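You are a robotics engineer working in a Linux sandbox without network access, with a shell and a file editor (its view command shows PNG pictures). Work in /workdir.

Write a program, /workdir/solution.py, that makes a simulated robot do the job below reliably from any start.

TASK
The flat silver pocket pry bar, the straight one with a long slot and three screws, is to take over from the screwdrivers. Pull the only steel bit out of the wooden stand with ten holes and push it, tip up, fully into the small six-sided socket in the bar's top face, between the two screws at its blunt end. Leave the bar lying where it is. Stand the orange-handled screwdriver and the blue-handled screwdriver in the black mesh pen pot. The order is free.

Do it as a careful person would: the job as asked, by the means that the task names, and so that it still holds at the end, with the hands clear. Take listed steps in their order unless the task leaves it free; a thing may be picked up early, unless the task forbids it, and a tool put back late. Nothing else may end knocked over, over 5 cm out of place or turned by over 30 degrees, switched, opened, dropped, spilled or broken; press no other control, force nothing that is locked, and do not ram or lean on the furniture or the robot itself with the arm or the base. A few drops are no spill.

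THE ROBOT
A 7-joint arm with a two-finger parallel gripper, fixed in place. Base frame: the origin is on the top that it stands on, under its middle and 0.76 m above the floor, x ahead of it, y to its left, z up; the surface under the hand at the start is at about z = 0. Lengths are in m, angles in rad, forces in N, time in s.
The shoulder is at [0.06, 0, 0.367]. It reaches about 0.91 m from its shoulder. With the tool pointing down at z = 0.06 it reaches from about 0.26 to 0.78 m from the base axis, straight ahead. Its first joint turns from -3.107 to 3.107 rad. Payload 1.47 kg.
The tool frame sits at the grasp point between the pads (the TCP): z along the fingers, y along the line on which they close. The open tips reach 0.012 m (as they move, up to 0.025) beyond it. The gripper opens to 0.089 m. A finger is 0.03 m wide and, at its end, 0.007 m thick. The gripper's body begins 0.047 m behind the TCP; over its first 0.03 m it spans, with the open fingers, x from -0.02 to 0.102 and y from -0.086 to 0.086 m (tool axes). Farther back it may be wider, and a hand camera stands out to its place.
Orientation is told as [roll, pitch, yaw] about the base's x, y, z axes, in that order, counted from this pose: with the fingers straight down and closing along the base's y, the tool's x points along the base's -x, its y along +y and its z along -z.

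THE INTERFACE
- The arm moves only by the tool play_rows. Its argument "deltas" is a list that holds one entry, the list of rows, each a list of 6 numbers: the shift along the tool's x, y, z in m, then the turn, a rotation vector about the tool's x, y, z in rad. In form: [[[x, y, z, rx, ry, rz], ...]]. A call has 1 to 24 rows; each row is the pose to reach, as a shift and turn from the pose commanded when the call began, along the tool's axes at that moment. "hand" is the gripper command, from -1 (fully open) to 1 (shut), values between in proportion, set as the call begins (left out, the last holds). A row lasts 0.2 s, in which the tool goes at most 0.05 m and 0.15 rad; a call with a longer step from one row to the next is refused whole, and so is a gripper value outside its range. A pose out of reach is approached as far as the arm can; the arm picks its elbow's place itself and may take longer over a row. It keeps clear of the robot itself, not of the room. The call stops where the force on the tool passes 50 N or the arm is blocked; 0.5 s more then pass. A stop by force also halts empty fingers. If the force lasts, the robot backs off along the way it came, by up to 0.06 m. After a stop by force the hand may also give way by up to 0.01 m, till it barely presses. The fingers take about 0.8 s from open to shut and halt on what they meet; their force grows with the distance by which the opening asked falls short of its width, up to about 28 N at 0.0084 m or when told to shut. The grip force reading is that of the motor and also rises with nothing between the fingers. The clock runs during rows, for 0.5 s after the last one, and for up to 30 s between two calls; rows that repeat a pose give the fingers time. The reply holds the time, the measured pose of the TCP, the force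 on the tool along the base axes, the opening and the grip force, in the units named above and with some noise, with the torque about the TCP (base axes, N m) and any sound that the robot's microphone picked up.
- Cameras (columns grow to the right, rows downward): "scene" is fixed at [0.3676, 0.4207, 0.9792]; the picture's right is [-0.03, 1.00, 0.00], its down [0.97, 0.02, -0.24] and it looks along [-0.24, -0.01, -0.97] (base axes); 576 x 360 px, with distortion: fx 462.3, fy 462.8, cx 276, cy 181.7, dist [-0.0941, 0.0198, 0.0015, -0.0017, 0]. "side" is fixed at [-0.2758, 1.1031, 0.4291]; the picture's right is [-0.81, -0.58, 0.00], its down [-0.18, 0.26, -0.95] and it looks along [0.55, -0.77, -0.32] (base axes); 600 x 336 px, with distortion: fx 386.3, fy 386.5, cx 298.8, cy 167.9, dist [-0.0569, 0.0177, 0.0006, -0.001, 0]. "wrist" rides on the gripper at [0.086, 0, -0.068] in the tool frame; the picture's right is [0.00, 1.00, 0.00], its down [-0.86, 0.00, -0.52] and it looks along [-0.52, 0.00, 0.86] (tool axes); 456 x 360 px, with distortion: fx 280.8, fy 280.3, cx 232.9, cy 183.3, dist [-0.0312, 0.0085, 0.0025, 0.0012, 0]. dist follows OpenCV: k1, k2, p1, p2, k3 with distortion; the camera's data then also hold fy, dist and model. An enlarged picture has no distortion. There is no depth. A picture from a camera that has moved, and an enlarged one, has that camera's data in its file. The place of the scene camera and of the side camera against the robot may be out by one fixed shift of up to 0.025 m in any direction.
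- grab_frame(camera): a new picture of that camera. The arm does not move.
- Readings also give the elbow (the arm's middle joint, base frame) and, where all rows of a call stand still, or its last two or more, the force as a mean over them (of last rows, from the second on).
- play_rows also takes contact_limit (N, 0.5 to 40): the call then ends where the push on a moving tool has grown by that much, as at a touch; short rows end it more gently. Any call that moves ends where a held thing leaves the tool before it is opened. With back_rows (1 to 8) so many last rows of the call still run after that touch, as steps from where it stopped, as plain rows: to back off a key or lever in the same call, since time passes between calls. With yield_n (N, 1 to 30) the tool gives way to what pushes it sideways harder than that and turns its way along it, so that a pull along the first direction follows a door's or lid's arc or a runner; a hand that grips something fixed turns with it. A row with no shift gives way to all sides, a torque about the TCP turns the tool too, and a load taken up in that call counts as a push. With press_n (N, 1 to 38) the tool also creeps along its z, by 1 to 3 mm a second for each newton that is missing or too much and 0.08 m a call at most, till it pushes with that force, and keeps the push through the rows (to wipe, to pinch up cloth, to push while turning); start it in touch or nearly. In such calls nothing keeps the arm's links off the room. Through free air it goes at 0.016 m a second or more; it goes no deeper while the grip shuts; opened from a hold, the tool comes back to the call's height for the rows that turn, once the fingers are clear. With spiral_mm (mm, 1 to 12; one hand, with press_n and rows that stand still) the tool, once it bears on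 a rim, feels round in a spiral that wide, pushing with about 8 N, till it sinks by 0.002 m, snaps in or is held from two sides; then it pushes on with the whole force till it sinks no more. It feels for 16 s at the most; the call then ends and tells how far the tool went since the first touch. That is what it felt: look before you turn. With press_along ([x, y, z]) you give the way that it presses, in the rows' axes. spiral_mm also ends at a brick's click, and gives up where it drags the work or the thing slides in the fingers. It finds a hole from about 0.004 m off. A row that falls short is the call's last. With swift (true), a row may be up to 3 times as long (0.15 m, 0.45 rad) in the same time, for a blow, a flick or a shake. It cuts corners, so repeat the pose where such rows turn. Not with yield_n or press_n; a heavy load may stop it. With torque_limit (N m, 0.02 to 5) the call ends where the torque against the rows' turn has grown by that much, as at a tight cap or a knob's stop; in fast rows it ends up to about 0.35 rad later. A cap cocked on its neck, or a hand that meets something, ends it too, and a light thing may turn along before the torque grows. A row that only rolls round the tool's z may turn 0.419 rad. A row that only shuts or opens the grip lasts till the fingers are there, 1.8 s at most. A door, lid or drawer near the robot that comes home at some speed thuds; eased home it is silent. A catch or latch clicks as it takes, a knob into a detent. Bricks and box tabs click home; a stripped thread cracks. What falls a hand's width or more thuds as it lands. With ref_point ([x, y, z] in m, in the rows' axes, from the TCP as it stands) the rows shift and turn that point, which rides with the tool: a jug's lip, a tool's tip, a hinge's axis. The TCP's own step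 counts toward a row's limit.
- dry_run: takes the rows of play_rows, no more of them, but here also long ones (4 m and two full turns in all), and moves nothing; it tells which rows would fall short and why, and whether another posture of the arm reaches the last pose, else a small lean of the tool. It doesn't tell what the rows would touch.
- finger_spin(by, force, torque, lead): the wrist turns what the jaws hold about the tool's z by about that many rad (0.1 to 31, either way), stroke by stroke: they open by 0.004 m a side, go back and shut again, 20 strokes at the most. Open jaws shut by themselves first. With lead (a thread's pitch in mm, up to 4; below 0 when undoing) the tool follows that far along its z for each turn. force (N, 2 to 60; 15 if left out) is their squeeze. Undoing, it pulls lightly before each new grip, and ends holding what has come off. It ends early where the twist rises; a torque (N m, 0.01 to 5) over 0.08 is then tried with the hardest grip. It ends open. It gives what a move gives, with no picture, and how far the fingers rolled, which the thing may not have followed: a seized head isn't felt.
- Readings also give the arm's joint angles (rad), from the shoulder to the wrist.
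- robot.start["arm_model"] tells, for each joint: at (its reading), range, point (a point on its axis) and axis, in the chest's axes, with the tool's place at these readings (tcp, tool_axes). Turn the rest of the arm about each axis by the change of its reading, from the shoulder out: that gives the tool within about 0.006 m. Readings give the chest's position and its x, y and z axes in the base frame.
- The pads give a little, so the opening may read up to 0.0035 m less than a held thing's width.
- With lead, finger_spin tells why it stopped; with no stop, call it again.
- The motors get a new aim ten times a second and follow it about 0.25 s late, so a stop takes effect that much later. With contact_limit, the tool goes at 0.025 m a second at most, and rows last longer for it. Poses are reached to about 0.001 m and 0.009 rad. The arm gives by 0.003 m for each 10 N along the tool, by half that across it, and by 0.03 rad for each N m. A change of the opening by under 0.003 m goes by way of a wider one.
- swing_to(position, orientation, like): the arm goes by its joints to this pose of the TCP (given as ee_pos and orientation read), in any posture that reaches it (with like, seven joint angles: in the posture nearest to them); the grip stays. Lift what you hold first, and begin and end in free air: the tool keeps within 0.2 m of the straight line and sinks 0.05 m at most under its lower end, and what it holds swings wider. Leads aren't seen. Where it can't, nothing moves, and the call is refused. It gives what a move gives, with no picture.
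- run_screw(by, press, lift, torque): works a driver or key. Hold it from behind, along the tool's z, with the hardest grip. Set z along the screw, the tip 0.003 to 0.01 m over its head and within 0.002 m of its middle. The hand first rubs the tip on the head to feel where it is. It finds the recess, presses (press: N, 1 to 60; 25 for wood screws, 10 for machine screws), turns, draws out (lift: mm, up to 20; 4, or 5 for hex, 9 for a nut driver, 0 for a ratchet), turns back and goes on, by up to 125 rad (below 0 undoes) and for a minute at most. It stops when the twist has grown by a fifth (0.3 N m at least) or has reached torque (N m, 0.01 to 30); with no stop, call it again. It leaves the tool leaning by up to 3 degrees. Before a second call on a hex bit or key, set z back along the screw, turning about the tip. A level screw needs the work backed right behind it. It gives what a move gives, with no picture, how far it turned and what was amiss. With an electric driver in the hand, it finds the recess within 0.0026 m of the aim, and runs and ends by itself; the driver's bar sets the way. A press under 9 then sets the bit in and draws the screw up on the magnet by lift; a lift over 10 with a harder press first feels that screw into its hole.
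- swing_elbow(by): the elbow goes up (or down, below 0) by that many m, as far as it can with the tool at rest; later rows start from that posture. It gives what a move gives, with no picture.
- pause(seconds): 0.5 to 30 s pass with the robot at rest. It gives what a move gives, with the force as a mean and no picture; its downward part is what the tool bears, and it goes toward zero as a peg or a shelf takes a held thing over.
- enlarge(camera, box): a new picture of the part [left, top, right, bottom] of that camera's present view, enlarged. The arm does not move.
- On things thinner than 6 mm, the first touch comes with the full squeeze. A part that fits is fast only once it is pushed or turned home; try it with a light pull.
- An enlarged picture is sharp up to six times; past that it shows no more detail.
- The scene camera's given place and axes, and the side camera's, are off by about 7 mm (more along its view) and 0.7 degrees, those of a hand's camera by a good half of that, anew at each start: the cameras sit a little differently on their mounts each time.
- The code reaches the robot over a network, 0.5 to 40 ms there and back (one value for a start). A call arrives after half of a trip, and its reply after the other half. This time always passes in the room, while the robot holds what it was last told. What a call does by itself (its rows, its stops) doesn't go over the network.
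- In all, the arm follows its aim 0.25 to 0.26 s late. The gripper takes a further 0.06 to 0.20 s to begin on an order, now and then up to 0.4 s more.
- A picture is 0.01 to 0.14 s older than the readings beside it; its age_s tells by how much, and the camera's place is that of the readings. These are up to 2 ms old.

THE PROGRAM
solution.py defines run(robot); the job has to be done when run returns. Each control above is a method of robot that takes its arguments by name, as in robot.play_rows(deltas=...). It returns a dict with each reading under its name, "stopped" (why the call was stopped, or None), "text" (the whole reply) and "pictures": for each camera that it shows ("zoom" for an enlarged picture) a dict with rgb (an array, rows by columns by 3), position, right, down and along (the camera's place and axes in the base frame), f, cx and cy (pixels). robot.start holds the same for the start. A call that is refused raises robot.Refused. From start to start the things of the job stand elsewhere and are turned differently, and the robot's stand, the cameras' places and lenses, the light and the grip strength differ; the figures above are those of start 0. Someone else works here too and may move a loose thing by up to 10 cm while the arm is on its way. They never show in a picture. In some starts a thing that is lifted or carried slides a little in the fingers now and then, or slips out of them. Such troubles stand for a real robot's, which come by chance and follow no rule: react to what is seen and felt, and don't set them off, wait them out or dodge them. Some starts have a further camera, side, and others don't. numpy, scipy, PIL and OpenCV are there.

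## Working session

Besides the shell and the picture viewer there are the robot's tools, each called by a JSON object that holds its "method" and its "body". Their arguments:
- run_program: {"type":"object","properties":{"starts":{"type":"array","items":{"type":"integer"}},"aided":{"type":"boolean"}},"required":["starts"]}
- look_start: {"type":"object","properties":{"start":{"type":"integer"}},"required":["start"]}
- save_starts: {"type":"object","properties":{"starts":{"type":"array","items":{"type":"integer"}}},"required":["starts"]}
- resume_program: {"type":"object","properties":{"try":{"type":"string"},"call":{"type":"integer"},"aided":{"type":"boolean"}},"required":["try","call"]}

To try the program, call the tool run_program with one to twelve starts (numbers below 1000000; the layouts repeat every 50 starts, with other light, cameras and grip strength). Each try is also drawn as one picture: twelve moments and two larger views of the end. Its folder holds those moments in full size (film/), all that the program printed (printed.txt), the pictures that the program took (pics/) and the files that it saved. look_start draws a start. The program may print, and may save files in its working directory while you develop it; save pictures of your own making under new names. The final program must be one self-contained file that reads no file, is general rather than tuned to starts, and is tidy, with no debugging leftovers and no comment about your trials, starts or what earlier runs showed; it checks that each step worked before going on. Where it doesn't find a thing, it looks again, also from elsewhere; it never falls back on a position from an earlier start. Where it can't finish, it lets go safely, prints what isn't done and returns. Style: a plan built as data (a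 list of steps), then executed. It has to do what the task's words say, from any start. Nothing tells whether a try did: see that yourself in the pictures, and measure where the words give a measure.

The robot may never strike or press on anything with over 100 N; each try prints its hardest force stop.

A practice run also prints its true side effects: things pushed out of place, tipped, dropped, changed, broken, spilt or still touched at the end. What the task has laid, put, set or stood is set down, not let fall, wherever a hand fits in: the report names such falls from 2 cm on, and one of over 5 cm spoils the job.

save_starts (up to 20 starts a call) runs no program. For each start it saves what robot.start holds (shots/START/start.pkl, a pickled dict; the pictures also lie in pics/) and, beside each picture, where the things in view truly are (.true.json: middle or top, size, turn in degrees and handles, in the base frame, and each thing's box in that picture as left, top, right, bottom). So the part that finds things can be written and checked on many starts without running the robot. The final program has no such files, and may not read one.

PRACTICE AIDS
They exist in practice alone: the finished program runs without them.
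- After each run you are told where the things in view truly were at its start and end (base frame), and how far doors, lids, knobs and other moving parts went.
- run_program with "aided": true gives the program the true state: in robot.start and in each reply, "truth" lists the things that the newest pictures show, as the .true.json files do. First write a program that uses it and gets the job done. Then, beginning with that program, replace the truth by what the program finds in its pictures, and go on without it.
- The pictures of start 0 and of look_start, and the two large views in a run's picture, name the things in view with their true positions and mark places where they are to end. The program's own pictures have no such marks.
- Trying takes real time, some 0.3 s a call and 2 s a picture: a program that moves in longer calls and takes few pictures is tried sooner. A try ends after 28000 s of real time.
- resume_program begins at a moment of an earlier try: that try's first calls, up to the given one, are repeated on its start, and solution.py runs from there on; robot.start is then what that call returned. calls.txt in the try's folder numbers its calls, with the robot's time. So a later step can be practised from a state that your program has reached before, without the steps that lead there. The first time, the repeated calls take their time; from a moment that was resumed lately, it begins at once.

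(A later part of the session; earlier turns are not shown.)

```bash
cd /workdir && ls src dev && wc -l src/*.py && cat src/00_head.py src/45_hand.py
```

```text
dev:
b.sh
base.py
drop.py
drop2.py
drop3.py
e1.py
e2.py
e3.py
e4.py
e5.py
e6.py
ed.py
endgrip.py
ex1.py
ex10.py
ex11.py
ex12.py
ex13.py
ex14.py
ex2.py
ex3.py
ex4.py
ex5.py
ex6.py
ex7.py
ex8.py
ex9.py
g.sh
lib.py
m.py
mont.py
o1.txt
o2.txt
o3.txt
pull.py
s.py
scene0.png
scene1.png
scene2.png
short.py
solution_042.py
src_021
src_038
src_042
summ.py
t1.py
t10.py
t11.py
t12.py
t13.py
t14.py
t15.py
t16.py
t17.py
t18.py
t2.py
t20.py
t21.py
t22.py
t23.py
t24.py
t25.py
t26.py
t27.py
t28.py
t29.py
t3.py
t30.py
t31.py
t32.py
t33.py
t34.py
t35.py
t36.py
t37.py
t38.py
t39.py
t4.py
t40.py
t41.py
t5.py
t6.py
t7.py
t8.py
t9.py
tr.py
unused.py
v.png
v2.png
wrap.py

src:
00_head.py
10_geometry.py
20_arm.py
25_grips.py
30_vision.py
40_eyes.py
45_hand.py
50_job.py
55_plan.py
   83 src/00_head.py
  118 src/10_geometry.py
  236 src/20_arm.py
  115 src/25_grips.py
  222 src/30_vision.py
  305 src/40_eyes.py
  157 src/45_hand.py
  317 src/50_job.py
   52 src/55_plan.py
 1605 total
"""Seat the steel bit in the pry bar's socket and stand the two screwdrivers in the pen pot.

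Things are found by matching their outlines in top-down maps made from the cameras' pictures: roughly with
the scene camera, then closely with the wrist camera. Hand poses are chosen from many candidates by reach
and clearance. The job is the list of steps in PLAN; every step is checked and, if need be, done again.
Lengths are in m, angles in rad, forces in N.
"""
from contextlib import suppress
from itertools import product
from typing import NamedTuple

import cv2
import numpy as np
from scipy.optimize import least_squares
from scipy.spatial import ConvexHull
from scipy.spatial.distance import cdist
from scipy.spatial.transform import Rotation

# The hand and the arm.
FULL_OPEN = 0.089
FINGER_REACH = 0.025        # finger tips beyond the TCP, with the jaws nearly shut
FINGER_HALF_WIDTH = 0.015
FINGER_THICKNESS = 0.007
STRETCHED = 0.5             # elbow angle below which the arm counts as fully stretched

# The things of the job.
STAND_TOP = 0.019
STAND_HOLES = np.array([(0.024 * i, y, 0.0) for i in range(-2, 3) for y in (0.013, -0.013)])
BIT_LENGTH = 0.025
BIT_RADIUS = 0.0032         # to its flats
BIT_ENDS = {"lying bit": np.outer([-0.5, 0.5], [BIT_LENGTH, 0, 0]),     # its foot and its tip, in its own frame
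            "upright bit": np.outer([0, 1], [0, 0, BIT_LENGTH])}
BIT_SUNK = 0.009            # depth of the stand's holes
BIT_OUT = 0.0096            # how far the held bit's foot stands out beyond the finger tips
BAR_TOP = 0.0095
BAR_PULL = 0.55             # least force on a hand that lifts the bar's blunt end
SOCKET = np.array([0.053, 0.0, 0.0])
SOCKET_MOUTH = 0.0075       # across flats
SOCKET_FLOOR = 0.0028
SEATED = 0.001              # how far a seated bit's tip may be seen from its place
DRIVER_AXIS = 0.0115        # height of a lying screwdriver's axis
DRIVER_TIP = 0.086          # from its middle
DRIVER_PROFILE = np.array([(-0.086, 0.008), (-0.081, 0.0125), (-0.033, 0.0128), (-0.017, 0.0092), (-0.007, 0.009),
                           (0.002, 0.011), (0.006, 0.011), (0.0061, 0.003), (0.086, 0.003)])
POT_HEIGHT = 0.098
POT_RADIUS = 0.04
POT_FLOOR = 0.006


class Grip(NamedTuple):
    """A way to take a thing."""
    pose: np.ndarray        # the tool in the thing's frame
    opening: float          # before the fingers shut
    widths: tuple           # the range of the opening once they have the thing


class Hold(NamedTuple):
    """Grips of one kind."""
    grips: list
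    margin: float           # their least gap to other things
    part: object = None     # the shape that has to show before the hand goes down


class Held(NamedTuple):
    """What is in the hand."""
    name: str
    pose: np.ndarray        # in the tool frame
    grip: Grip


class Step(NamedTuple):
    """A part of the job: the actions that do it and the check that it is done."""
    title: str
    actions: list
    check: object
    subject: tuple = ()     # passed to the actions and the check
    needed: bool = False    # by the steps after it


class Snag(Exception):
    """Something did not work out as intended; the step may be tried again."""




HOLDS = {       # the good grips on a lying thing first, then those that only serve to move it
    "lying bit": [Hold([LYING_BIT_GRIP], 0.002, LYING_BIT), Hold(BIT_GRIPS, 0.002), Hold(END_GRIPS, 0.0)],
    **{name: [Hold(POT_GRIPS, 0.003, handle), Hold(HANDLE_GRIPS, 0.003), Hold(SHAFT_GRIPS, 0.003),
              Hold(SHAFT_GRIPS, 0.0)] for name, handle in HANDLES.items()},
}


class Hand:
    """Picks things up, keeps track of what is held, and puts it down again."""

    def __init__(self, arm, planner, eyes):
        self.arm, self.planner, self.eyes, self.things = arm, planner, eyes, planner.things
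        self.held = None
        self.left_at = {}       # where each thing last left the fingers

    def note(self, held):
        self.held = held
        self.planner.load = placed(held.pose, BULK[held.name]) if held else np.zeros((0, 4))

    def hold(self, name, grip):
        """Shut the fingers on a thing, and check the width between them."""
        self.arm.grip(0)
        if not grip.widths[0] < self.arm.opening < grip.widths[1]:
            raise Snag("the fingers did not get the %s" % name)
        inside = np.linalg.inv(self.arm.pose) @ self.things.pop(name)
        inside[1, 3] = np.linalg.inv(grip.pose)[1, 3]
        self.note(Held(name, inside, grip))

    def lost(self):
        return self.arm.opening < self.held.grip.widths[0]

    def check(self):
        if self.held and self.lost():
            raise Snag("the %s slipped out of the fingers" % self.held.name)

    def forget(self):
        """Note that the held thing leaves the fingers; gives its pose."""
        place = self.arm.pose @ self.held.pose
        self.left_at[self.held.name.split()[-1]] = place[:3, 3]
        self.note(None)
        return place

    def let_go(self):
        self.arm.grip(self.held.grip.opening)
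        self.forget()
        self.arm.move(approach(self.arm.pose)[0], 0.008)

    def release(self, name, place):
        """Let go of the held thing, which then goes by a name at a pose."""
        self.things[name] = place
        self.let_go()

    def lift_off(self):
        """Lift the held thing a little; if it is the bit and the bar comes along, put them back and let go."""
        self.arm.rise(0.012, 0.003)
        if self.held.name in BIT_ENDS and self.arm.weigh() > BAR_PULL:
            self.arm.touch(shifted(self.arm.pose, -0.015 * UP))
            self.let_go()
            raise Snag("the bit is stuck fast")

    def descend(self, target):
        """Go through what should be free air."""
        self.arm.touch(target, 0.008, 4.0)
        self.check()
        if np.linalg.norm(self.arm.offset(target)[:3]) > 0.003:
            raise Snag("the way is not free")

    def ways_to(self, name, hold):
        """The arguments for planning a grip on a thing; earlier grips are preferred."""
        paths = [approach(self.things[name] @ grip.pose) for grip in hold.grips]
        support = self.eyes.under(self.things[name][:3, 3]) if name == "lying bit" else None
        return dict(paths=paths, costs=np.linspace(0, 0.6, len(paths)), opening=hold.grips[0].opening,
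                    without=(name, support), margin=hold.margin)

    def fetch(self, name, sight):
        """Pick a lying thing up by a good grip; if it lies badly for that, first move it and `sight` it anew."""
        good = HOLDS[name][0]
        hold = next((hold for hold in HOLDS[name] if self.planner.rank(**self.ways_to(name, hold))), good)
        if hold is not good:
            self.take(name, hold)
            self.put_down()
            sight(name)
        self.take(name, good)

    def take(self, name, hold):
        self.arm.grip(hold.grips[0].opening)
        grip = hold.grips[self.planner.go(what="the %s" % name, **self.ways_to(name, hold))]
        if hold.part and not self.eyes.shows(hold.part, self.things[name], 0.2):
            raise Snag("the %s is not where it was" % name)
        target = self.things[name] @ grip.pose
        if name == "lying bit":     # so thin that the finger tips have to feel for the ground
            self.descend(shifted(target, -0.003 * target[:3, 2]))
            self.arm.grip(grip.widths[1] + 0.003)
            self.arm.touch(shifted(self.arm.pose, -0.008 * UP), 0.0006)
            self.arm.rise(0.0005)
        else:
            self.descend(target)
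        self.hold(name, grip)
        self.arm.rise(0.045, 0.005)
        self.check()

    def free_spots(self, name, height):
        """Poses in the work area at which a thing lies clear of the others, and their costs."""
        here = carry(self.arm.pose, self.held.pose[:3, 3])
        grid = self.eyes.middle()[:2] + np.array(list(product(np.arange(-0.24, 0.25, 0.03), repeat=2)))
        grid = grid[self.planner.outside(grid) < 0]
        spots = np.array([level(xy, height, yaw) for xy in grid for yaw in np.arange(12) * np.pi / 6])
        centres, others = carry(spots, BULK[name][:, :3]), self.planner.obstacles()
        gaps = np.min([(cdist(centres[:, i, :2], others[:, :2]) - others[:, 3]).min(1) - radius
                       for i, radius in enumerate(BULK[name][:, 3])], 0)
        gaps = np.minimum(gaps, 0.02 - self.planner.outside(centres).max(1))
        costs = 30 * np.maximum(0.04 - gaps, 0) + np.linalg.norm(spots[:, :3, 3] - here, axis=1)
        best = [i for i in np.argsort(costs)[:700] if gaps[i] > 0.01]
        return spots[best], costs[best]

    def set_down(self, places, costs, **limits):
        """Bring the held thing to the best of several poses, feeling for the ground; gives that pose."""
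        paths = [[shifted(T @ np.linalg.inv(self.held.pose), z * UP) for z in (0.045, 0.02, 0)] for T in places]
        index = self.planner.go(paths, costs, self.held.grip.opening, "a place for the %s" % self.held.name, **limits)
        self.check()
        self.descend(paths[index][1])
        self.arm.touch(shifted(paths[index][2], -0.025 * UP), 0.001)
        log('RES set down', self.held.name, mm(self.arm.pose[:3, 3] - paths[index][2][:3, 3]), self.arm.reply['wrist_force'], self.arm.reply['wrist_torque'])  # dev
        self.check()
        return places[index]

    def put_down(self):
        """Put the held thing on a free spot of the table, placed well for its next grip."""
        grip, height = RESTING[self.held.name]
        spots, costs = self.free_spots(self.held.name, height)
        self.planner.load = np.zeros((0, 4))
        handy = self.planner.rank([approach(spot @ grip.pose) for spot in spots], costs, grip.opening)
        self.note(self.held)
        self.release(self.held.name, self.set_down([spots[i] for _, i, _ in handy], [cost for cost, _, _ in handy]))

    def recover(self):
        """After a snag: get clear of the table, with nothing in the hand."""
        self.arm.rest()
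        if self.held and not self.lost():
            height = POT_HEIGHT + 0.02 if self.held.name in COLOURS and self.arm.pose[2, 3] > 0.09 else 0.04
            with suppress(Snag):
                self.lift_off()
                load = placed(self.arm.pose, self.planner.load)
                self.arm.rise(max(0.0, height - (load[:, 2] - load[:, 3]).min()), 0.008)
                return self.put_down()
        if self.held and self.arm.opening > 0.001:      # it still hangs between the fingers, if only by a thin part
            self.arm.touch(shifted(self.arm.pose, -0.3 * UP), 0.003)
        if self.held:
            name, place = self.held.name, self.forget()
            if name in LEVELS:
                self.things[name] = level(place[:3, 3], LEVELS[name], bearing(place[:3, 0]))
        if self.arm.pose[2, 3] < 0.2:
            self.arm.grip(min(self.arm.opening + 0.012, FULL_OPEN))
            self.arm.move(approach(self.arm.pose)[1], 0.008)
            self.arm.rise(0.05)
```

```bash
cd /workdir && cat src/50_job.py src/55_plan.py
```

```text
class Job:
    """The actions and checks that the plan is made of."""

    def __init__(self, robot):
        self.arm, self.things = Arm(robot), {}
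        self.planner = Planner(self.arm, self.things)
        self.eyes = Eyes(self.arm, self.planner)
        self.hand = Hand(self.arm, self.planner, self.eyes)
        self.found, self.calibrated = False, False
        self.home = None        # where the socket was before the bit dragged the bar

    # ---- getting ready

    def find_things(self):
        try:
            self.eyes.survey([name for name in SHAPES if name not in self.things])
            self.found = True
        finally:
            self.mark_area()

    def mark_area(self):
        """The table between the things of the job is taken to be free of clutter."""
        if self.things:
            ends = np.vstack([SHAPES[name].extent(T, 0.015) for name, T in self.things.items() if name in SHAPES])
            self.planner.area = ConvexHull(ends[:, :2]).equations

    def things_found(self):
        return self.found

    def calibrate(self):
        self.eyes.calibrate()
        self.mark_area()
        self.calibrated = True

    def camera_calibrated(self):
        return self.calibrated

    # ---- the bit

    def find_bit(self):
        """The bit is where it was last seen, in the stand, or else somewhere near where it left the fingers."""
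        self.arm.grip(UPRIGHT_BIT_GRIP.opening)
        self.eyes.inspect("bar", distance=0.25)
        near = self.hand.left_at.get("bit", self.eyes.middle())
        for name in {"lying bit", "upright bit"} & set(self.things):
            near = self.things[name][:3, 3]
            with suppress(Snag):
                return self.sight_bit(name)
        if not (self.find_bit_in_stand() or self.eyes.comb(near)):
            raise Snag("the bit is not to be seen")

    def sight_bit(self, name):
        if not self.eyes.sight_bit(name, self.things.pop(name)) or name not in self.things:
            raise Snag("the bit is not where it was")

    def stand_bit_up(self):
        """If the bit lies, pick it up from above and turn the hand level to stand it on the stand's top."""
        if "lying bit" in self.things:
            self.hand.fetch("lying bit", self.sight_bit)
            stance = self.hand.set_down(*bit_stances(self.things["stand"]), margin=0.001, comfort=0.008)
            foot = ends_of("lying bit", stance)[0]
            self.hand.release("upright bit", level(foot, STAND_TOP, bearing(stance[:3, 1]) + np.pi / 2))
            self.arm.rise(0.06)
            self.sight_bit("upright bit")

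    def find_bit_in_stand(self):
        self.eyes.inspect("stand", distance=0.19, slant=0.42)
        _, clear, holes = self.eyes.holes()
        for hole in holes[np.argsort(clear)[:2]]:
            score, star = self.eyes.star(hole + (BIT_LENGTH - BIT_SUNK) * UP, 0.0015)
            if score > 0.38:
                self.things["upright bit"] = shifted(star, -BIT_LENGTH * UP)
                return True
        return False

    def take_bit(self):
        """Grip the upright bit across its flats, and lift it."""
        for _ in range(3):
            bit = self.things.pop("upright bit")
            paths = [approach(spun(bit, k * np.pi / 3) @ UPRIGHT_BIT_GRIP.pose) for k in range(6)]
            index = self.planner.go(paths, np.zeros(6), UPRIGHT_BIT_GRIP.opening, "the bit", without=("stand", "bar"))
            self.hand.descend(paths[index][1])
            score, star = self.eyes.star(carry(bit, BIT_LENGTH * UP))
            if score < 0.3:
                raise Snag("the bit is not where it was")
            yaw = self.arm.yaw
            twist = wrap(bearing(star[:3, 0]) - yaw, np.pi / 3)
            self.things["upright bit"] = bit = level(star[:3, 3], bit[2, 3], yaw + twist)
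            if abs(twist) < 0.15:
                break
            self.arm.rise(0.03)
        target = bit @ UPRIGHT_BIT_GRIP.pose
        self.hand.descend(shifted(target, 0.003 * UP))
        self.arm.aim(FINGER_REACH * UP, bit[:3, 3], 0.0005)
        if self.arm.touch(shifted(self.arm.pose, (target[2, 3] - 0.0005 - self.arm.pose[2, 3]) * UP)):
            self.arm.rise(0.0006)
        self.hand.hold("upright bit", UPRIGHT_BIT_GRIP)
        self.arm.rest()
        tip, _ = self.held_bit(self.eyes.shoot(carry(self.arm.pose @ self.hand.held.pose, ring(0.015, BIT_LENGTH, 4))))
        if tip is not None:
            self.hand.note(self.hand.held._replace(pose=frame(tip[:3, 3] + BIT_LENGTH * UP, [-1, 0, 0], -UP)))
        self.hand.lift_off()
        self.arm.rise(0.045 - carry(self.arm.pose, self.hand.held.pose[:3, 3])[2], 0.008)
        self.hand.check()

    def held_bit(self, view):
        """The pose of the held bit's tip, if it is seen, and the place of its foot, in the tool frame."""
        tool = self.arm.pose
        expected = tool @ self.hand.held.pose @ pose(BIT_LENGTH * UP, np.eye(3))
        score, tip = STAR.search(view, expected, 0.007, 0.0001)[0]
        seen = score > 0.28 and np.linalg.norm((tip - expected)[:3, 3]) < 0.003
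        below = tool @ pose(carry(np.linalg.inv(tool), tip[:3, 3]) + BIT_LENGTH * UP, np.diag([1.0, -1, -1]))
        clear, foot = FOOT.search(view, below, 0.0012, 0.0001)[0]
        tip, foot = np.linalg.inv(tool) @ tip, carry(np.linalg.inv(tool), (foot if clear > 0.3 else below)[:3, 3])
        log('held bit %.2f %.2f' % (score, clear), mm(tip[:3, 3]), mm(foot), 'phase %.1f' % np.degrees(wrap(bearing(tip[:3, 0]), np.pi / 3)))  # dev
        return tip if seen else None, foot

    def go_to_socket(self):
        """Carry the bit over the socket; gives the way, in the bar's frame, in which it is to slide into it."""
        bar, foot = self.things["bar"], self.hand.held.pose[:3, 3]
        mouth, paths, costs, ways = carry(bar, SOCKET), [], [], []
        stages = (0.036, 0), (0.018, 0), (0.005, ENTRY_TILT), (SOCKET_FLOOR - BAR_TOP, 0)
        for (sixths, cost), side in product(SLIDE_WAYS.items(), (-1, 1)):
            way = heading(sixths * np.pi / 3)
            ahead = bar[:3, :3] @ way
            yaw = bearing(ahead) + side * np.pi / 2
            paths.append([bit_pose(mouth + height * UP, foot, yaw, ahead, tilt) for height, tilt in stages])
            costs.append(cost)
            ways.append(way)
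        return ways[self.planner.go(paths, costs, self.arm.opening, "the socket", without=("bar",))]

    def sight_socket(self, way):
        """Look at the bit just over the socket; gives the socket's pose, the bit's foot and the tool's yaw for it."""
        bar, inside = self.things["bar"], self.hand.held.pose
        yaw = self.arm.yaw
        yaw += wrap(bearing(bar[:3, :3] @ way) + np.pi / 2 - yaw, np.pi)
        self.hand.descend(bit_pose(carry(bar, SOCKET) + 0.018 * UP, inside[:3, 3], yaw))
        self.arm.rest()
        self.hand.check()
        view = self.eyes.shoot(np.vstack([carry(bar, SOCKET + ring(0.02, 0, 8)),
                                          carry(self.arm.pose @ inside, ring(0.005, BIT_LENGTH, 4))]))
        tip, foot = self.held_bit(view)
        if tip is None or np.linalg.norm((tip[:3, 3] - inside[:3, 3])[:2]) > 0.0012:
            raise Snag("the bit has shifted in the fingers")
        socket = self.eyes.socket(view)
        if socket is None:
            return None, foot, yaw
        twist = wrap(bearing((self.arm.pose @ tip)[:3, 0]) - self.arm.yaw, np.pi / 3)
        yaw += wrap(bearing(socket[:3, :3] @ way) + np.pi / 2 - yaw, np.pi)
        return socket, foot, yaw - (twist if abs(twist) > 0.08 else 0)

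    def insert_bit(self):
        way = self.go_to_socket()
        for _ in range(5):
            self.hand.check()
            socket, foot, yaw = self.sight_socket(way)
            if socket is None:
                self.arm.rise(0.03)
                self.eyes.inspect("bar", distance=0.22)
                way = self.go_to_socket()
                continue
            if self.home is None or np.linalg.norm(socket[:3, 3] - self.home) > 0.03:
                self.home = socket[:3, 3]
            if self.slide_in(socket[:3, 3], socket[:3, :3] @ way, foot, yaw):
                return self.hand.release("bar", shifted(self.things["bar"], self.home - socket[:3, 3]))
            self.hand.lift_off()
        raise Snag("the bit did not go into the socket")

    def slide_in(self, mouth, ahead, foot, yaw):
        """Slide the tilted bit along the bar till its foot's edge drops into the socket, right it and push it home."""
        side, start = np.cross(UP, ahead), mouth - 0.0028 * ahead

        def depth():
            return mouth[2] - carry(self.arm.pose, foot)[2]

        def glide(shift, rotation, force, rows=12):
            R = self.arm.pose[:3, :3]
            self.arm.play([np.r_[shift @ R, rotation @ R] * (i + 1) / rows for i in range(rows)],
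                          press_n=force, press_along=(-UP @ R).tolist(), ref_point=foot.tolist())
            log('RES glide', mm(np.array([ahead, side, UP]) @ (carry(self.arm.pose, foot) - mouth)), np.round(rotation, 2), force)  # dev
            self.hand.check()

        def push(force):
            """Push straight down, then draw the bar back by as much as the bit has dragged it."""
            glide(0 * ahead, 0 * side, force, 10)
            self.arm.play(np.zeros((4, 6)), press_n=1)
            glide((self.home - carry(self.arm.pose, foot)) * FLAT, 0 * side, 1)

        self.arm.reach(bit_pose(start + 0.008 * UP, foot, yaw, ahead, ENTRY_TILT), 0.005)
        self.arm.reach(bit_pose(start + 0.003 * UP, foot, yaw, ahead, ENTRY_TILT), 0.003)
        self.arm.aim(foot, start, 0.0005, 5)
        self.arm.touch(shifted(self.arm.pose, -0.004 * UP), 0.0005, 1.5)
        log('RES touch', mm(np.array([ahead, side, UP]) @ (carry(self.arm.pose, foot) - mouth)), 'cos %.1f' % (ahead @ self.things['bar'][:3, 0]))  # dev
        if depth() < -0.003:
            raise Snag("the bit has shifted in the fingers")
        glide(0.0045 * ahead, 0 * side, 1, 24)
        for _ in range(2):
            if depth() < 0.0005:
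                glide(0.0015 * ahead, 0 * side, 1)
        for _ in range(3):
            glide((0.0006 if depth() < 0.002 else 0) * ahead, -ENTRY_TILT / 3 * side, 2)
        for twist in (0.06, -0.12, 0.06):
            if 0.0005 < depth() < 0.004:
                glide(0 * ahead, twist * UP, 4, 8)
        if depth() > 0.0015:
            push(12)
        if depth() < 0.0045:
            return False
        for force in (12, 16):
            if self.bit_is_fast():
                break
            push(force)
        return True

    def bit_is_fast(self):
        """Grip the bit anew and pull lightly: if it is fast, the hand bears some of the bar's weight."""
        self.arm.grip(UPRIGHT_BIT_GRIP.opening)
        self.arm.grip(0)
        seat = self.arm.pose
        self.arm.rise(0.003, 0.0005)
        pull = self.arm.weigh()
        log('RES pull %.2f' % pull, mm((self.arm.pose - seat)[:3, 3]))  # dev
        self.arm.touch(seat, 0.0005)
        return pull > BAR_PULL

    def bit_offset(self):
        """How far the bit's tip is seen, at a slant, from where it is when the bit is fully in the socket."""
        self.arm.grip(0.03)
        bar = self.eyes.inspect("bar", distance=0.22)
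        paths = [[upright(carry(bar, SOCKET) + 0.07 * UP, bearing(bar[:3, 0]) + side * np.pi / 2 + skew)]
                 for skew in (0, -0.6, 0.6) for side in (-1, 1)]
        self.planner.go(paths, [0, 0, 1, 1, 1, 1], self.arm.opening, "the socket")
        self.arm.rest()
        view = self.eyes.shoot(carry(bar, SOCKET + np.vstack([ring(0.022, 0, 8), ring(0.006, BIT_LENGTH, 4)])))
        socket = self.eyes.socket(view)
        if socket is None:
            return np.inf
        tip = level(socket[:3, 3], SOCKET_FLOOR + BIT_LENGTH)
        score, star = STAR.search(view, tip, 0.005, 0.00012)[0]
        log('RES seated %.2f' % score, mm((star - tip)[:3, 3] @ self.arm.pose[:3, :3]), _T.get('size fifteen star bit', {}).get('foot_top_z'))  # dev
        return np.linalg.norm((star - tip)[:3, 3]) if score > 0.35 else np.inf

    def press_bit(self):
        """Push on the bit's tip with a finger tip, from above the socket."""
        finger, mouth = np.array([0, 0.004, FINGER_REACH]), carry(self.things["bar"], SOCKET)
        self.arm.grip(0)
        self.arm.aim(finger, mouth, 0.001)
        if self.arm.touch(shifted(self.arm.pose, (0.024 - carry(self.arm.pose, finger)[2]) * UP), 0.002):
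            self.arm.play(np.zeros((8, 6)), press_n=12)
        self.arm.rise(0.04, 0.008)

    def bit_seated(self):
        """Whether the bit is fully in the socket; one that stands proud is first pushed home."""
        offset = self.bit_offset() if "bit" in self.hand.left_at else np.inf
        if SEATED < offset < 0.006:
            self.press_bit()
            offset = self.bit_offset()
        return offset <= SEATED

    # ---- the screwdrivers

    def sight_driver(self, name):
        self.eyes.inspect(name, distance=0.27)

    def potted(self):
        return {name: self.things[name + " in pot"] for name in COLOURS if name + " in pot" in self.things}

    def sight_pot(self, **how):
        """Look at the pot and at whatever stands in it."""
        self.eyes.inspect("pot", **how)
        for name, before in self.potted().items():
            if not self.eyes.in_pot(name):
                self.things[name + " in pot"] = before

    def take_driver(self, name):
        self.sight_pot()
        self.sight_driver(name)
        self.hand.fetch(name, self.sight_driver)

    def stand_driver(self, name):
        """Lower the held screwdriver into the pot, tip first, till it stands on the floor."""
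        for _ in range(3):
            pot = self.things["pot"]
            paths, costs = pot_paths(pot, self.hand.held.pose, self.potted().values())
            index = self.planner.go(paths, costs, self.hand.held.grip.opening, "the pot", margin=0.001, comfort=0.006)
            self.hand.check()
            if self.eyes.shows(RIM, pot, 0.25):
                break
            self.sight_pot(aside=0.35)
        else:
            raise Snag("the pot is not to be seen clearly")
        _, raised, entry, *_, end = paths[index]
        log('RES pot way', np.round(end[:3, 2], 2), [np.round(T[:3, 0], 2) for T in self.potted().values()], '%.2f' % costs[index])  # dev
        self.arm.reach(raised, 0.015)
        self.arm.reach(entry, 0.015)
        self.hand.check()
        self.arm.touch(shifted(end, 0.012 * UP), 0.005, 3.0)
        if self.arm.pose[2, 3] > end[2, 3] + 0.03:
            raise Snag("the %s screwdriver met something on its way into the pot" % name)
        self.arm.touch(shifted(self.arm.pose, (end[2, 3] - 0.012 - self.arm.pose[2, 3]) * UP), 0.001, 2.0)
        log('RES floor', mm(self.arm.pose[:3, 3] - end[:3, 3]), 'elev %.0f' % np.degrees(np.arcsin(-end[2, 2])))  # dev
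        self.hand.check()
        if abs(self.arm.pose[2, 3] - end[2, 3]) > POT_FLOOR / 2 and not self.eyes.shows(RIM, pot, 0.2, 0.015):
            raise Snag("the pot is not where it was")
        self.hand.release(name + " in pot", end @ self.hand.held.pose)

    def driver_stands(self, name):
        if name not in self.hand.left_at or not self.eyes.in_pot(name):
            return False
        self.things.pop(name, None)
        return True

    def withdraw(self):
        """Take the hand well clear of the work."""
        self.arm.rise(max(0.0, 0.26 - self.arm.pose[2, 3]))


PLAN = [
    Step("find the things",
         actions=[Job.find_things], check=Job.things_found, needed=True),
    Step("calibrate the wrist camera",
         actions=[Job.calibrate], check=Job.camera_calibrated, needed=True),
    Step("seat the bit in the pry bar's socket",
         actions=[Job.find_bit, Job.stand_bit_up, Job.take_bit, Job.insert_bit], check=Job.bit_seated),
    Step("stand the orange screwdriver in the pot",
         actions=[Job.take_driver, Job.stand_driver], check=Job.driver_stands, subject=("orange",)),
    Step("stand the blue screwdriver in the pot",
         actions=[Job.take_driver, Job.stand_driver], check=Job.driver_stands, subject=("blue",)),
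]
TRIES = 3       # of a step, before the other steps get their turn
ROUNDS = 4


def perform(job, step, actions):
    """Run actions of a step and give the last one's result; after a snag the hand is emptied and drawn clear."""
    try:
        return [action(job, *step.subject) for action in actions][-1]
    except Exception as snag:
        log('RES ERROR', __import__('traceback').format_exc()) if not isinstance(snag, Snag) else 0  # dev
        print("%s: %s" % (step.title, snag))
        with suppress(Exception):
            job.hand.recover()
        return False


def attempt(job, step):
    """Do a step till its check holds; tells whether it does."""
    for _ in range(TRIES):
        perform(job, step, step.actions)
        if perform(job, step, [step.check]):
            return True
    return False


def run(robot):
    job = Job(robot)
    undone = PLAN
    for _ in range(ROUNDS):
        for step in undone:
            if not attempt(job, step) and step.needed:
                break
        undone = [step for step in PLAN if not perform(job, step, [step.check])]
        if not undone:
            break
    job.withdraw()
    for step in undone:
        print("Not done: %s" % step.title)
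```

```bash
cd /workdir && cat src/20_arm.py src/25_grips.py; cat dev/b.sh dev/ed.py dev/s.py
```

```text
class Arm:
    """The robot's controls, in terms of tool poses in the base frame."""

    def __init__(self, robot):
        self.robot = robot
        self.model = Kinematics(robot.start)
        self.bias = np.zeros(3)     # from the position readings to the wrist camera's account of the same place
        self.note(robot.start)

    def note(self, reply):
        self.reply = reply
        axes = Rotation.from_euler("xyz", reply["orientation"]).as_matrix() @ TOOL_DOWN
        self.pose = pose(reply["ee_pos"] + self.bias, axes)
        self.yaw = bearing(-axes[:, 0])
        self.joints = np.array(reply["joint angles"])
        self.opening = reply["opening"]

    def play(self, rows, **options):
        self.note(self.robot.play_rows(deltas=[np.asarray(rows, float).tolist()], **options))

    def offset(self, target):
        relative = np.linalg.inv(self.pose) @ target
        return np.r_[relative[:3, 3], Rotation.from_matrix(relative[:3, :3]).as_rotvec()]

    def move(self, target, step=0.02, **options):
        """Straight to a pose, by rows of at most `step`; tells whether the move was stopped."""
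        for _ in range(8):
            whole = self.offset(target)
            count = int(max(np.linalg.norm(whole[:3]) / step, np.linalg.norm(whole[3:]) / 0.1)) + 1
            self.play([whole * (i + 1) / count for i in range(min(count, 24))], **options)
            if self.reply["stopped"] or count <= 24:
                break
        return bool(self.reply["stopped"])

    def reach(self, target, step=0.02, **options):
        """A move that has to arrive."""
        self.move(target, step, **options)
        if np.linalg.norm(self.offset(target)[:3]) > 0.005:
            raise Snag("a move ended short: %s" % (self.reply["stopped"] or "out of reach"))

    def touch(self, target, step=0.001, force=2.5):
        """Feel toward a pose; tells whether something was touched."""
        return self.move(target, step, contact_limit=force)

    def aim(self, point, goal, within, tries=10):
        """Bring a point that rides with the tool over a goal; as the joints move in steps, it may take a few tries."""
        for _ in range(tries):
            miss = (goal - carry(self.pose, point)) * FLAT
            if np.linalg.norm(miss) < within:
                return
            self.play([np.r_[miss @ self.pose[:3, :3], 0, 0, 0]] * 2)

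    def rise(self, by, step=0.02):
        self.move(shifted(self.pose, by * UP), step)

    def grip(self, width):
        self.play(np.zeros((3, 6)), hand=float(np.clip(1 - 2 * width / FULL_OPEN, -1, 1)))
        if width > 0 and abs(self.opening - width) > 0.004 or width <= 0:
            self.play(np.zeros((3, 6)))

    def rest(self, seconds=0.5):
        self.note(self.robot.pause(seconds=seconds))

    def weigh(self):
        """The weight that the hand bears."""
        self.rest(1.5)
        return -self.reply.get("mean force", self.reply["wrist_force"])[2]

    def can_follow(self, poses):
        reply = self.robot.dry_run(deltas=[[self.offset(T).tolist() for T in poses]])
        return "would fall short" not in reply["text"]

    def swing(self, joints):
        """By the joints to a posture, in pieces short enough to keep the tool near a straight line."""
        start = self.joints
        pieces = int(np.abs((joints - start) * [1, 1, 1, 1, 0.7, 0.7, 0.3]).max() / 0.9) + 1
        for i in range(pieces):
            q = start + (joints - start) * (i + 1) / pieces
            T = self.model.forward(q[None])[0][0]
            angles = Rotation.from_matrix(T[:3, :3] @ TOOL_DOWN).as_euler("xyz")
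            self.note(self.robot.swing_to(position=T[:3, 3].tolist(), orientation=angles.tolist(), like=q.tolist()))
            if self.reply["stopped"]:
                raise Snag("a swing was stopped: %s" % self.reply["stopped"])


def balls(points, radius):
    points = np.atleast_2d(points)
    return np.c_[points, np.broadcast_to(radius, len(points))]


def placed(T, spheres):
    return np.c_[carry(T, spheres[:, :3]), spheres[:, 3]]


def ring(radius, z, count):
    return heading(np.linspace(0, 2 * np.pi, count, endpoint=False)) * radius + z * UP


def hand_balls(opening):
    """The hand as spheres in the tool frame: (fingers, everything behind them)."""
    y = opening / 2
    fingers = [(x, s * (y + r), z, r) for s in (-1, 1) for x in (-0.011, 0, 0.011)
               for z, r in ((0.021, 0.004), (0.01, 0.005), (-0.003, 0.006), (-0.016, 0.007))]
    links = [(0, s * out, z, r) for s in (-1, 1)
             for out, z, r in ((y + 0.014, -0.028, 0.016), (0.7 * y + 0.038, -0.055, 0.019))]
    palm = [(x, s * out, z, r) for s in (-1, 1) for x, out, z, r in (
        (0, 0.009, -0.066, 0.025), (0, 0.03, -0.068, 0.026), (0, 0.024, -0.1, 0.032), (0, 0.016, -0.135, 0.039),
        (0, 0.045, -0.168, 0.014), (-0.047, 0.011, -0.091, 0.012), (-0.047, 0.011, -0.112, 0.012))]
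    wrist = [(0, 0, -0.175, 0.042), (0, 0, -0.215, 0.042), (0, 0, -0.26, 0.045)]
    camera = [(0.092, 0, -0.081, 0.023), (0.06, 0, -0.108, 0.014)]
    return np.array(fingers), np.array(links + palm + wrist + camera)


DRIVER_BALLS = np.array([(x, 0, 0, np.interp(x, *DRIVER_PROFILE.T)) for x in np.linspace(-0.078, 0.083, 15)])
BULK = {        # the things as spheres in their own frames
    "stand": balls(list(product(np.linspace(-0.057, 0.057, 13), np.linspace(-0.021, 0.021, 4), [-0.008])), 0.009),
    "bar": np.vstack([balls([(x, 0, -0.005) for x in np.linspace(-0.07, 0.07, 13)], 0.009),
                      balls(SOCKET + 0.013 * UP, 0.006)]),
    "pot": balls(np.vstack([ring(POT_RADIUS - 0.002, z, 28) for z in np.arange(-0.002, -0.09, -0.012)]), 0.002),
    "upright bit": balls([(0, 0, z) for z in (0.004, 0.012, 0.021)], 0.004),
    "lying bit": balls([(x, 0, 0) for x in (-0.0045, 0.0015, 0.0085)], 0.004),
    **{name: DRIVER_BALLS for name in ("orange", "blue", "orange in pot", "blue in pot")},
}
MOUNT = np.vstack([     # the robot's own foot plate, post and first link
    balls([(x, y, 0.05) for x in np.linspace(-0.09, 0.09, 5) for y in np.linspace(-0.09, 0.17, 6)], 0.06),
    balls([(-0.105, 0.17, z) for z in np.arange(0.1, 0.95, 0.05)], 0.045),
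    balls([(0.06, 0.0, z) for z in (0.15, 0.22, 0.29, 0.36)], 0.075),
])


def awkwardness(q):
    """How far postures come toward the joints' limits and away from a plain, elbow-up stance."""
    beyond = [0.8 - q[:, 3], q[:, 3] - 2.7, np.abs(q[:, 6]) - 2.7, np.abs(q[:, 5] - 0.9) - 0.9]
    return np.maximum(beyond, 0).sum(0) + 0.2 * np.abs(q[:, 2]) + 0.1 * np.abs(q[:, 4])


class Planner:
    """Chooses among hand paths by reach and clearance, and takes the arm to their starts."""

    def __init__(self, arm, things):
        self.arm, self.things = arm, things
        self.load = np.zeros((0, 4))                # what the hand holds, as spheres in the tool frame
        self.area = np.array([[0.0, 0.0, 1.0]])     # half-planes round the part of the table that is free of clutter

    def outside(self, points):
        """How far points lie outside the work area, which also takes in the table right round the loose things."""
        flat = points[..., :2]
        loose = [carry(T, BULK[name][:, :3]) for name, T in self.things.items() if name in RESTING]
        away = cdist(flat.reshape(-1, 2), np.vstack(loose)[:, :2]).min(1).reshape(flat.shape[:-1]) if loose else np.inf
        return np.minimum((flat @ self.area[:, :2].T + self.area[:, 2]).max(-1), away - 0.03)

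    def obstacles(self, without=()):
        return np.vstack([MOUNT] + [placed(T, BULK[name]) for name, T in self.things.items() if name not in without])

    def clearance(self, q, opening, without=(), floor=-1.0):
        """Least gap for each posture: to the known things and to any clutter round the work area.

        Where a `floor` is given, the fingers and their load may come down to it instead.
        """
        T, points, _ = self.arm.model.forward(q)
        fingers, body = hand_balls(opening)
        front = np.vstack([fingers, self.load])
        forearm = [points[:, 3] + (points[:, 5] - points[:, 3]) * t for t in (0.4, 0.7, 1.0)]
        centres = np.concatenate([carry(T, front[:, :3]), carry(T, body[:, :3]), np.stack(forearm, 1)], 1)
        radii = np.r_[front[:, 3], body[:, 3], [0.055] * 3]
        lowest = np.clip(0.006 + 0.6 * self.outside(centres), 0.0, 0.09)
        if floor is not None:
            lowest[:, :len(front)] = floor
        gaps = centres[..., 2] - radii - lowest
        others = self.obstacles(without)
        for i in range(len(radii)):
            gaps[:, i] = np.minimum(gaps[:, i], (cdist(centres[:, i], others[:, :3]) - others[:, 3]).min(1) - radii[i])
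        return gaps.min(1)

    def rank(self, paths, costs, opening, without=(), margin=0.003, comfort=0.02, floor=-1.0):
        """(total cost, index, first posture) of the paths that can be followed, best first."""
        if not len(paths):
            return []
        paths, costs = np.array(paths), np.array(costs, float)
        alive = np.arange(len(paths))
        gap, strain = np.full(len(paths), comfort), np.zeros(len(paths))
        q = first = None
        for k in range(paths.shape[1]):
            if not len(alive):
                return []
            before = q
            q, good = self.arm.model.solve(paths[alive, k], q, 30 if q is None else 10)
            first = q if first is None else first
            for posture in [q] if before is None else [q, (q + before) / 2]:
                gap[alive] = np.minimum(gap[alive], self.clearance(posture, opening, without, floor))
            strain[alive] = np.maximum(strain[alive], awkwardness(q))
            good &= gap[alive] > margin
            alive, q = alive[good], q[good]
        total = (costs[alive] + 1.5 * strain[alive] + 2 * (1 - gap[alive] / comfort)
                 + 0.06 * np.linalg.norm(first[alive] - self.arm.joints, axis=1))
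        return [(total[i], alive[i], first[alive[i]]) for i in np.argsort(total)]

    def route(self, goal):
        """Postures on the way to a goal: direct if that is clear, else with the arm lifted about its shoulder."""
        start, opening = self.arm.joints, self.arm.opening
        lift = np.array([0, -1.0, 0, 0, 0, 0, 0])
        front = np.vstack([hand_balls(opening)[0], self.load])

        def measure(way):
            """The tool's places, its least height, its gaps to the known things and its least gap to any clutter."""
            T = self.arm.model.forward(way)[0]
            return (T[:, :3, 3], (carry(T, front[:, :3])[..., 2] - front[:, 3]).min(),
                    self.clearance(way, opening), self.clearance(way, opening, floor=None).min())

        ends, end_height, end_gaps, end_room = measure(np.array([start, goal]))
        lifts = sorted(product((0, 0.08, 0.16, 0.3, 0.5), repeat=2), key=lambda ab: sum(ab) + np.count_nonzero(ab))
        for widening, (a, b) in product((0.15, 0.0), lifts):     # gaps should widen with the distance from the ends
            stops = [start + a * lift] * (a > 0) + [goal + b * lift] * (b > 0) + [goal]
            way = np.vstack([np.linspace(p, q, 16) for p, q in zip([start] + stops, stops)])
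            places, height, gaps, room = measure(way)
            needed = np.minimum(0.02, (end_gaps - 0.002 + widening * cdist(places, ends)).min(1))
            if height > min(0.07, end_height - 0.01) and np.all(gaps > needed) and room > min(0.02, end_room - 0.002):
                return stops
        return None

    def go(self, paths, costs, opening, what, **limits):
        """Take the arm to the start of the best path that can be followed; gives that path's index."""
        for _, index, q in self.rank(paths, costs, opening, **limits)[:8]:
            stops = self.route(q)
            if stops is None:
                continue
            try:
                for stop in stops:
                    self.arm.swing(stop)
            except self.arm.robot.Refused:
                continue
            if len(paths[index]) == 1 or self.arm.can_follow(paths[index][1:]):
                return index
        raise Snag("no clear way to %s" % what)


def side_grip(x, height, opening, widths, slant=0.0, flip=1, roll=0.0):
    """A grip across a lying rod whose axis is `height` over the lowest place that the fingers may go.

    The fingers point down and by `slant` toward the rod's tip; with flip 1 the camera is on the tip's side.
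    """
    R = turn([1, 0, 0], roll) @ turn([0, 1, 0], -slant) @ np.diag([flip, -flip, -1.0])
    corner = FINGER_HALF_WIDTH * abs(R[2, 0]) + (opening / 2 + FINGER_THICKNESS) * abs(R[2, 1])
    beyond = (corner - height) / R[2, 2]
    return Grip(pose([x, 0, 0] + (beyond - FINGER_REACH) * R[:, 2], R), opening, widths)


def handle_grip(x=-0.05, **angles):
    return side_grip(x, DRIVER_AXIS - 0.0015, 0.042, (0.017, 0.03), **angles)


def shaft_grip(x, **angles):
    return side_grip(x, DRIVER_AXIS - 0.0015, 0.015, (0.002, 0.009), **angles)


UPRIGHT_BIT_GRIP = Grip(upright((BIT_OUT + FINGER_REACH) * UP, 0.0), 0.018, (0.004, 0.009))
LYING_BIT_GRIP = side_grip(FINGER_HALF_WIDTH - 0.0045, BIT_RADIUS, 0.018, (0.004, 0.009))
BIT_GRIPS = [side_grip(x, BIT_RADIUS, 0.014, (0.002, 0.009), slant, flip) for slant, x, flip
             in product((0, -0.3, 0.3, -0.55, 0.55), (-0.0035, 0.0095, -0.0185), (1, -1)) if slant == 0 or x == -0.0035]
END_GRIPS = [Grip(pose([0, y, FINGER_REACH - BIT_RADIUS], turn(UP, yaw) @ TOOL_DOWN), 0.033, (0.02, 0.027))
             for y, yaw in product((0, 0.009, -0.009, 0.0115, -0.0115, 0.013, -0.013), (np.pi / 2, -np.pi / 2))]
POT_GRIPS = [handle_grip(slant=slant) for slant in (0.55, 0.48, 0.65, 0.75)]
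HANDLE_GRIPS = [handle_grip(slant=slant, flip=flip) for slant in (0, -0.25, 0.25, -0.5, 0.5, -0.7) for flip in (1, -1)]
SHAFT_GRIPS = [shaft_grip(x, slant=slant, flip=flip, roll=roll) for x, roll, slant, flip
               in product((0.028, 0.05), (0, -0.3, 0.3, -0.5, 0.5, -0.62, 0.62), (0, -0.25, 0.25, -0.5, 0.5), (1, -1))
               if abs(roll) + abs(slant) < 0.8]
RESTING = {     # the best grip on a thing, and the height of its frame, when it rests on the table
    "upright bit": (UPRIGHT_BIT_GRIP, 0.0),
    "lying bit": (LYING_BIT_GRIP, BIT_RADIUS),
    "orange": (POT_GRIPS[0], DRIVER_AXIS),
    "blue": (POT_GRIPS[0], DRIVER_AXIS),
}
ENTRY_TILT = 0.3                                            # of the bit, as it slides into the socket
SLIDE_WAYS = {0: 0.0, 1: 0.8, -1: 0.8, 2: 1.2, -2: 1.2}     # in sixths of a turn from the bar's axis, with their costs


def approach(T):
    """The path to a tool pose, along the fingers."""
    return [shifted(T, -back * T[:3, 2]) for back in (0.06, 0.03, 0.0)]


def ends_of(name, T):
    """The foot and the tip of the bit, lying or upright at a pose."""
    return carry(T, BIT_ENDS[name])


def bit_pose(place, foot, yaw, ahead=UP, tilt=0.0):
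    """The tool pose that has the held bit's foot, a point in the tool frame, at a place and its tip tilted ahead."""
    R = turn(np.cross(UP, ahead), tilt) @ turn(UP, yaw) @ TOOL_DOWN
    return pose(place - R @ foot, R)


def bit_stances(stand):
    """Poses in which a bit that was picked up lying stands on the stand's top, between the holes, and their costs.

    The hand is then nearly level. To keep it off the table, the bit leans away from it by less than would topple it.
    """
    poses, costs = [], []
    between = list(product((-0.036, -0.012, 0.012, 0.036), (-0.02, 0, 0.02), [0]))
    spots = carry(stand, between + [(-0.057, 0, 0), (0.057, 0, 0)])
    for spot, angle, lean in product(spots, np.arange(36) * np.pi / 18, (0.2, 0.23)):
        axes = turn(UP, angle) @ turn([0, 1, 0], lean - np.pi / 2)
        poses.append(pose(spot + BIT_RADIUS * np.sin(lean) * UP + BIT_LENGTH / 2 * axes[:, 0], axes))
        costs.append(10 * (lean - 0.2) + 10 * np.linalg.norm(spot - stand[:3, 3]))
    return poses, costs


def leaning_driver(pot, side, lean, skew=0.0, spin=0.0, neck=0.024):
    """The pose of a screwdriver that stands tip down in the pot, its neck near the rim on one side."""
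    axis = np.cos(lean) * UP + np.sin(lean) * heading(side + skew)
    tip = pot[:3, 3] + neck * heading(side) - axis * (POT_HEIGHT - POT_FLOOR) / axis[2]
    back = -heading(side + skew + spin)
    return frame(tip + DRIVER_TIP * axis, -axis, unit(back - (back @ axis) * axis))


def standing_drivers(pot):
    """Poses in which a screwdriver may stand in the pot, on its tip or on its handle."""
    options = product(np.arange(36) * np.pi / 18, (0.15, 0.3, 0.45, 0.6), (0, -0.5, 0.5), (0.034, 0.026, 0.018))
    drivers = np.array([leaning_driver(pot, side, lean, skew, neck=neck) for side, lean, skew, neck in options])
    off_centre = np.linalg.norm(carry(drivers, [[DRIVER_TIP, 0, 0]])[:, 0, :2] - pot[:2, 3], axis=1)
    return np.vstack([drivers[off_centre < POT_RADIUS], spun(drivers[off_centre < POT_RADIUS - 0.01], np.pi)])


def crowding(driver, rise, other):
    """The cost of lowering a screwdriver into the pot close to another's shaft, or on the side of its top end."""
    shaft = np.outer(np.linspace(0, DRIVER_TIP, 30), [1, 0, 0])
    swept = np.vstack([carry(driver, shaft) + share * rise for share in np.linspace(0, 1, 30)])
    apart = cdist(swept, carry(other, np.vstack([shaft, -shaft]))).min()
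    same_side = -np.sign(other[2, 0]) * other[:3, 0] @ unit(driver[:3, 0] * FLAT)
    return 120 * max(0.0, 0.013 - apart) + 2 * max(0.0, same_side)


def pot_paths(pot, inside, others):
    """Tool paths that stand a held screwdriver in the pot, best away from the others there, and their costs.

    A path starts where the camera sees the rim, goes up and over any handles, and then down to the floor.
    """
    paths, costs = [], []
    for side, lean, skew, spin in product(np.arange(12) * np.pi / 6, (0.4, 0.3, 0.2), (0, -0.5, 0.5), (0, -0.6, 0.6)):
        driver = leaning_driver(pot, side, lean, skew, spin)
        end = driver @ np.linalg.inv(inside)
        if -end[2, 2] < 0.64:       # the camera has to look down on the rim
            continue
        rise, back = (POT_HEIGHT + 0.02) * UP - 0.03 * driver[:3, 0] * FLAT, -0.125 * unit(end[:3, 2] * FLAT)
        offsets = rise + back, 1.5 * rise + back, 1.5 * rise, rise, 0.5 * rise, np.zeros(3)
        paths.append([shifted(end, offset) for offset in offsets])
        costs.append(1.5 * (0.4 - lean) + 0.8 * abs(skew) + 0.5 * abs(spin)
                     + sum(crowding(driver, rise, other) for other in others))
    return paths, costs
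#!/bin/bash
# dev build: b.sh [extra files]; final build: b.sh final
cd /workdir
if [ "$1" = final ]; then cat src/[0-5]*.py | grep -v '# dev$' > solution.py; else cat src/[0-5]*.py "$@" dev/wrap.py > solution.py; fi
python -c "import ast;ast.parse(open('solution.py').read())" && wc -l solution.py
def sub(f,a,b,cnt=1):
    f='/workdir/'+f; s=open(f).read(); assert a in s,(f,a); open(f,'w').write(s.replace(a,b,cnt))
def between(f,a,b,new):
    f='/workdir/'+f; s=open(f).read(); i=s.index(a); j=s.index(b,i) if b else len(s); open(f,'w').write(s[:i]+new+s[j:])
import sys,glob,re
for d in sorted(glob.glob('runs/'+sys.argv[1]+'*')):
    t=open(d+'/log.txt').read()
    seat=re.findall(r'RES seated (\S+) \[(\S+), (\S+),',t)[-1:]
    print(d[5:],'seat',*(seat[0] if seat else ()),'| pull',*re.findall(r'RES pull (\S+)',t),'| touches',len(re.findall('RES touch',t)),'| floor',*re.findall(r'RES floor \[\S+ \S+ (\S+)\]',t),'| cal',*re.findall(r'RES calibration .*\] (.*)',t),'| pot',*['%s/%s'%m for m in re.findall(r'in pot \w+ \[ ?(\S+) +(\S+?) *\]',t)[-2:]],'ERROR'*('RES ERROR' in t),'REFUSED'*('REFUSED' in t))
```

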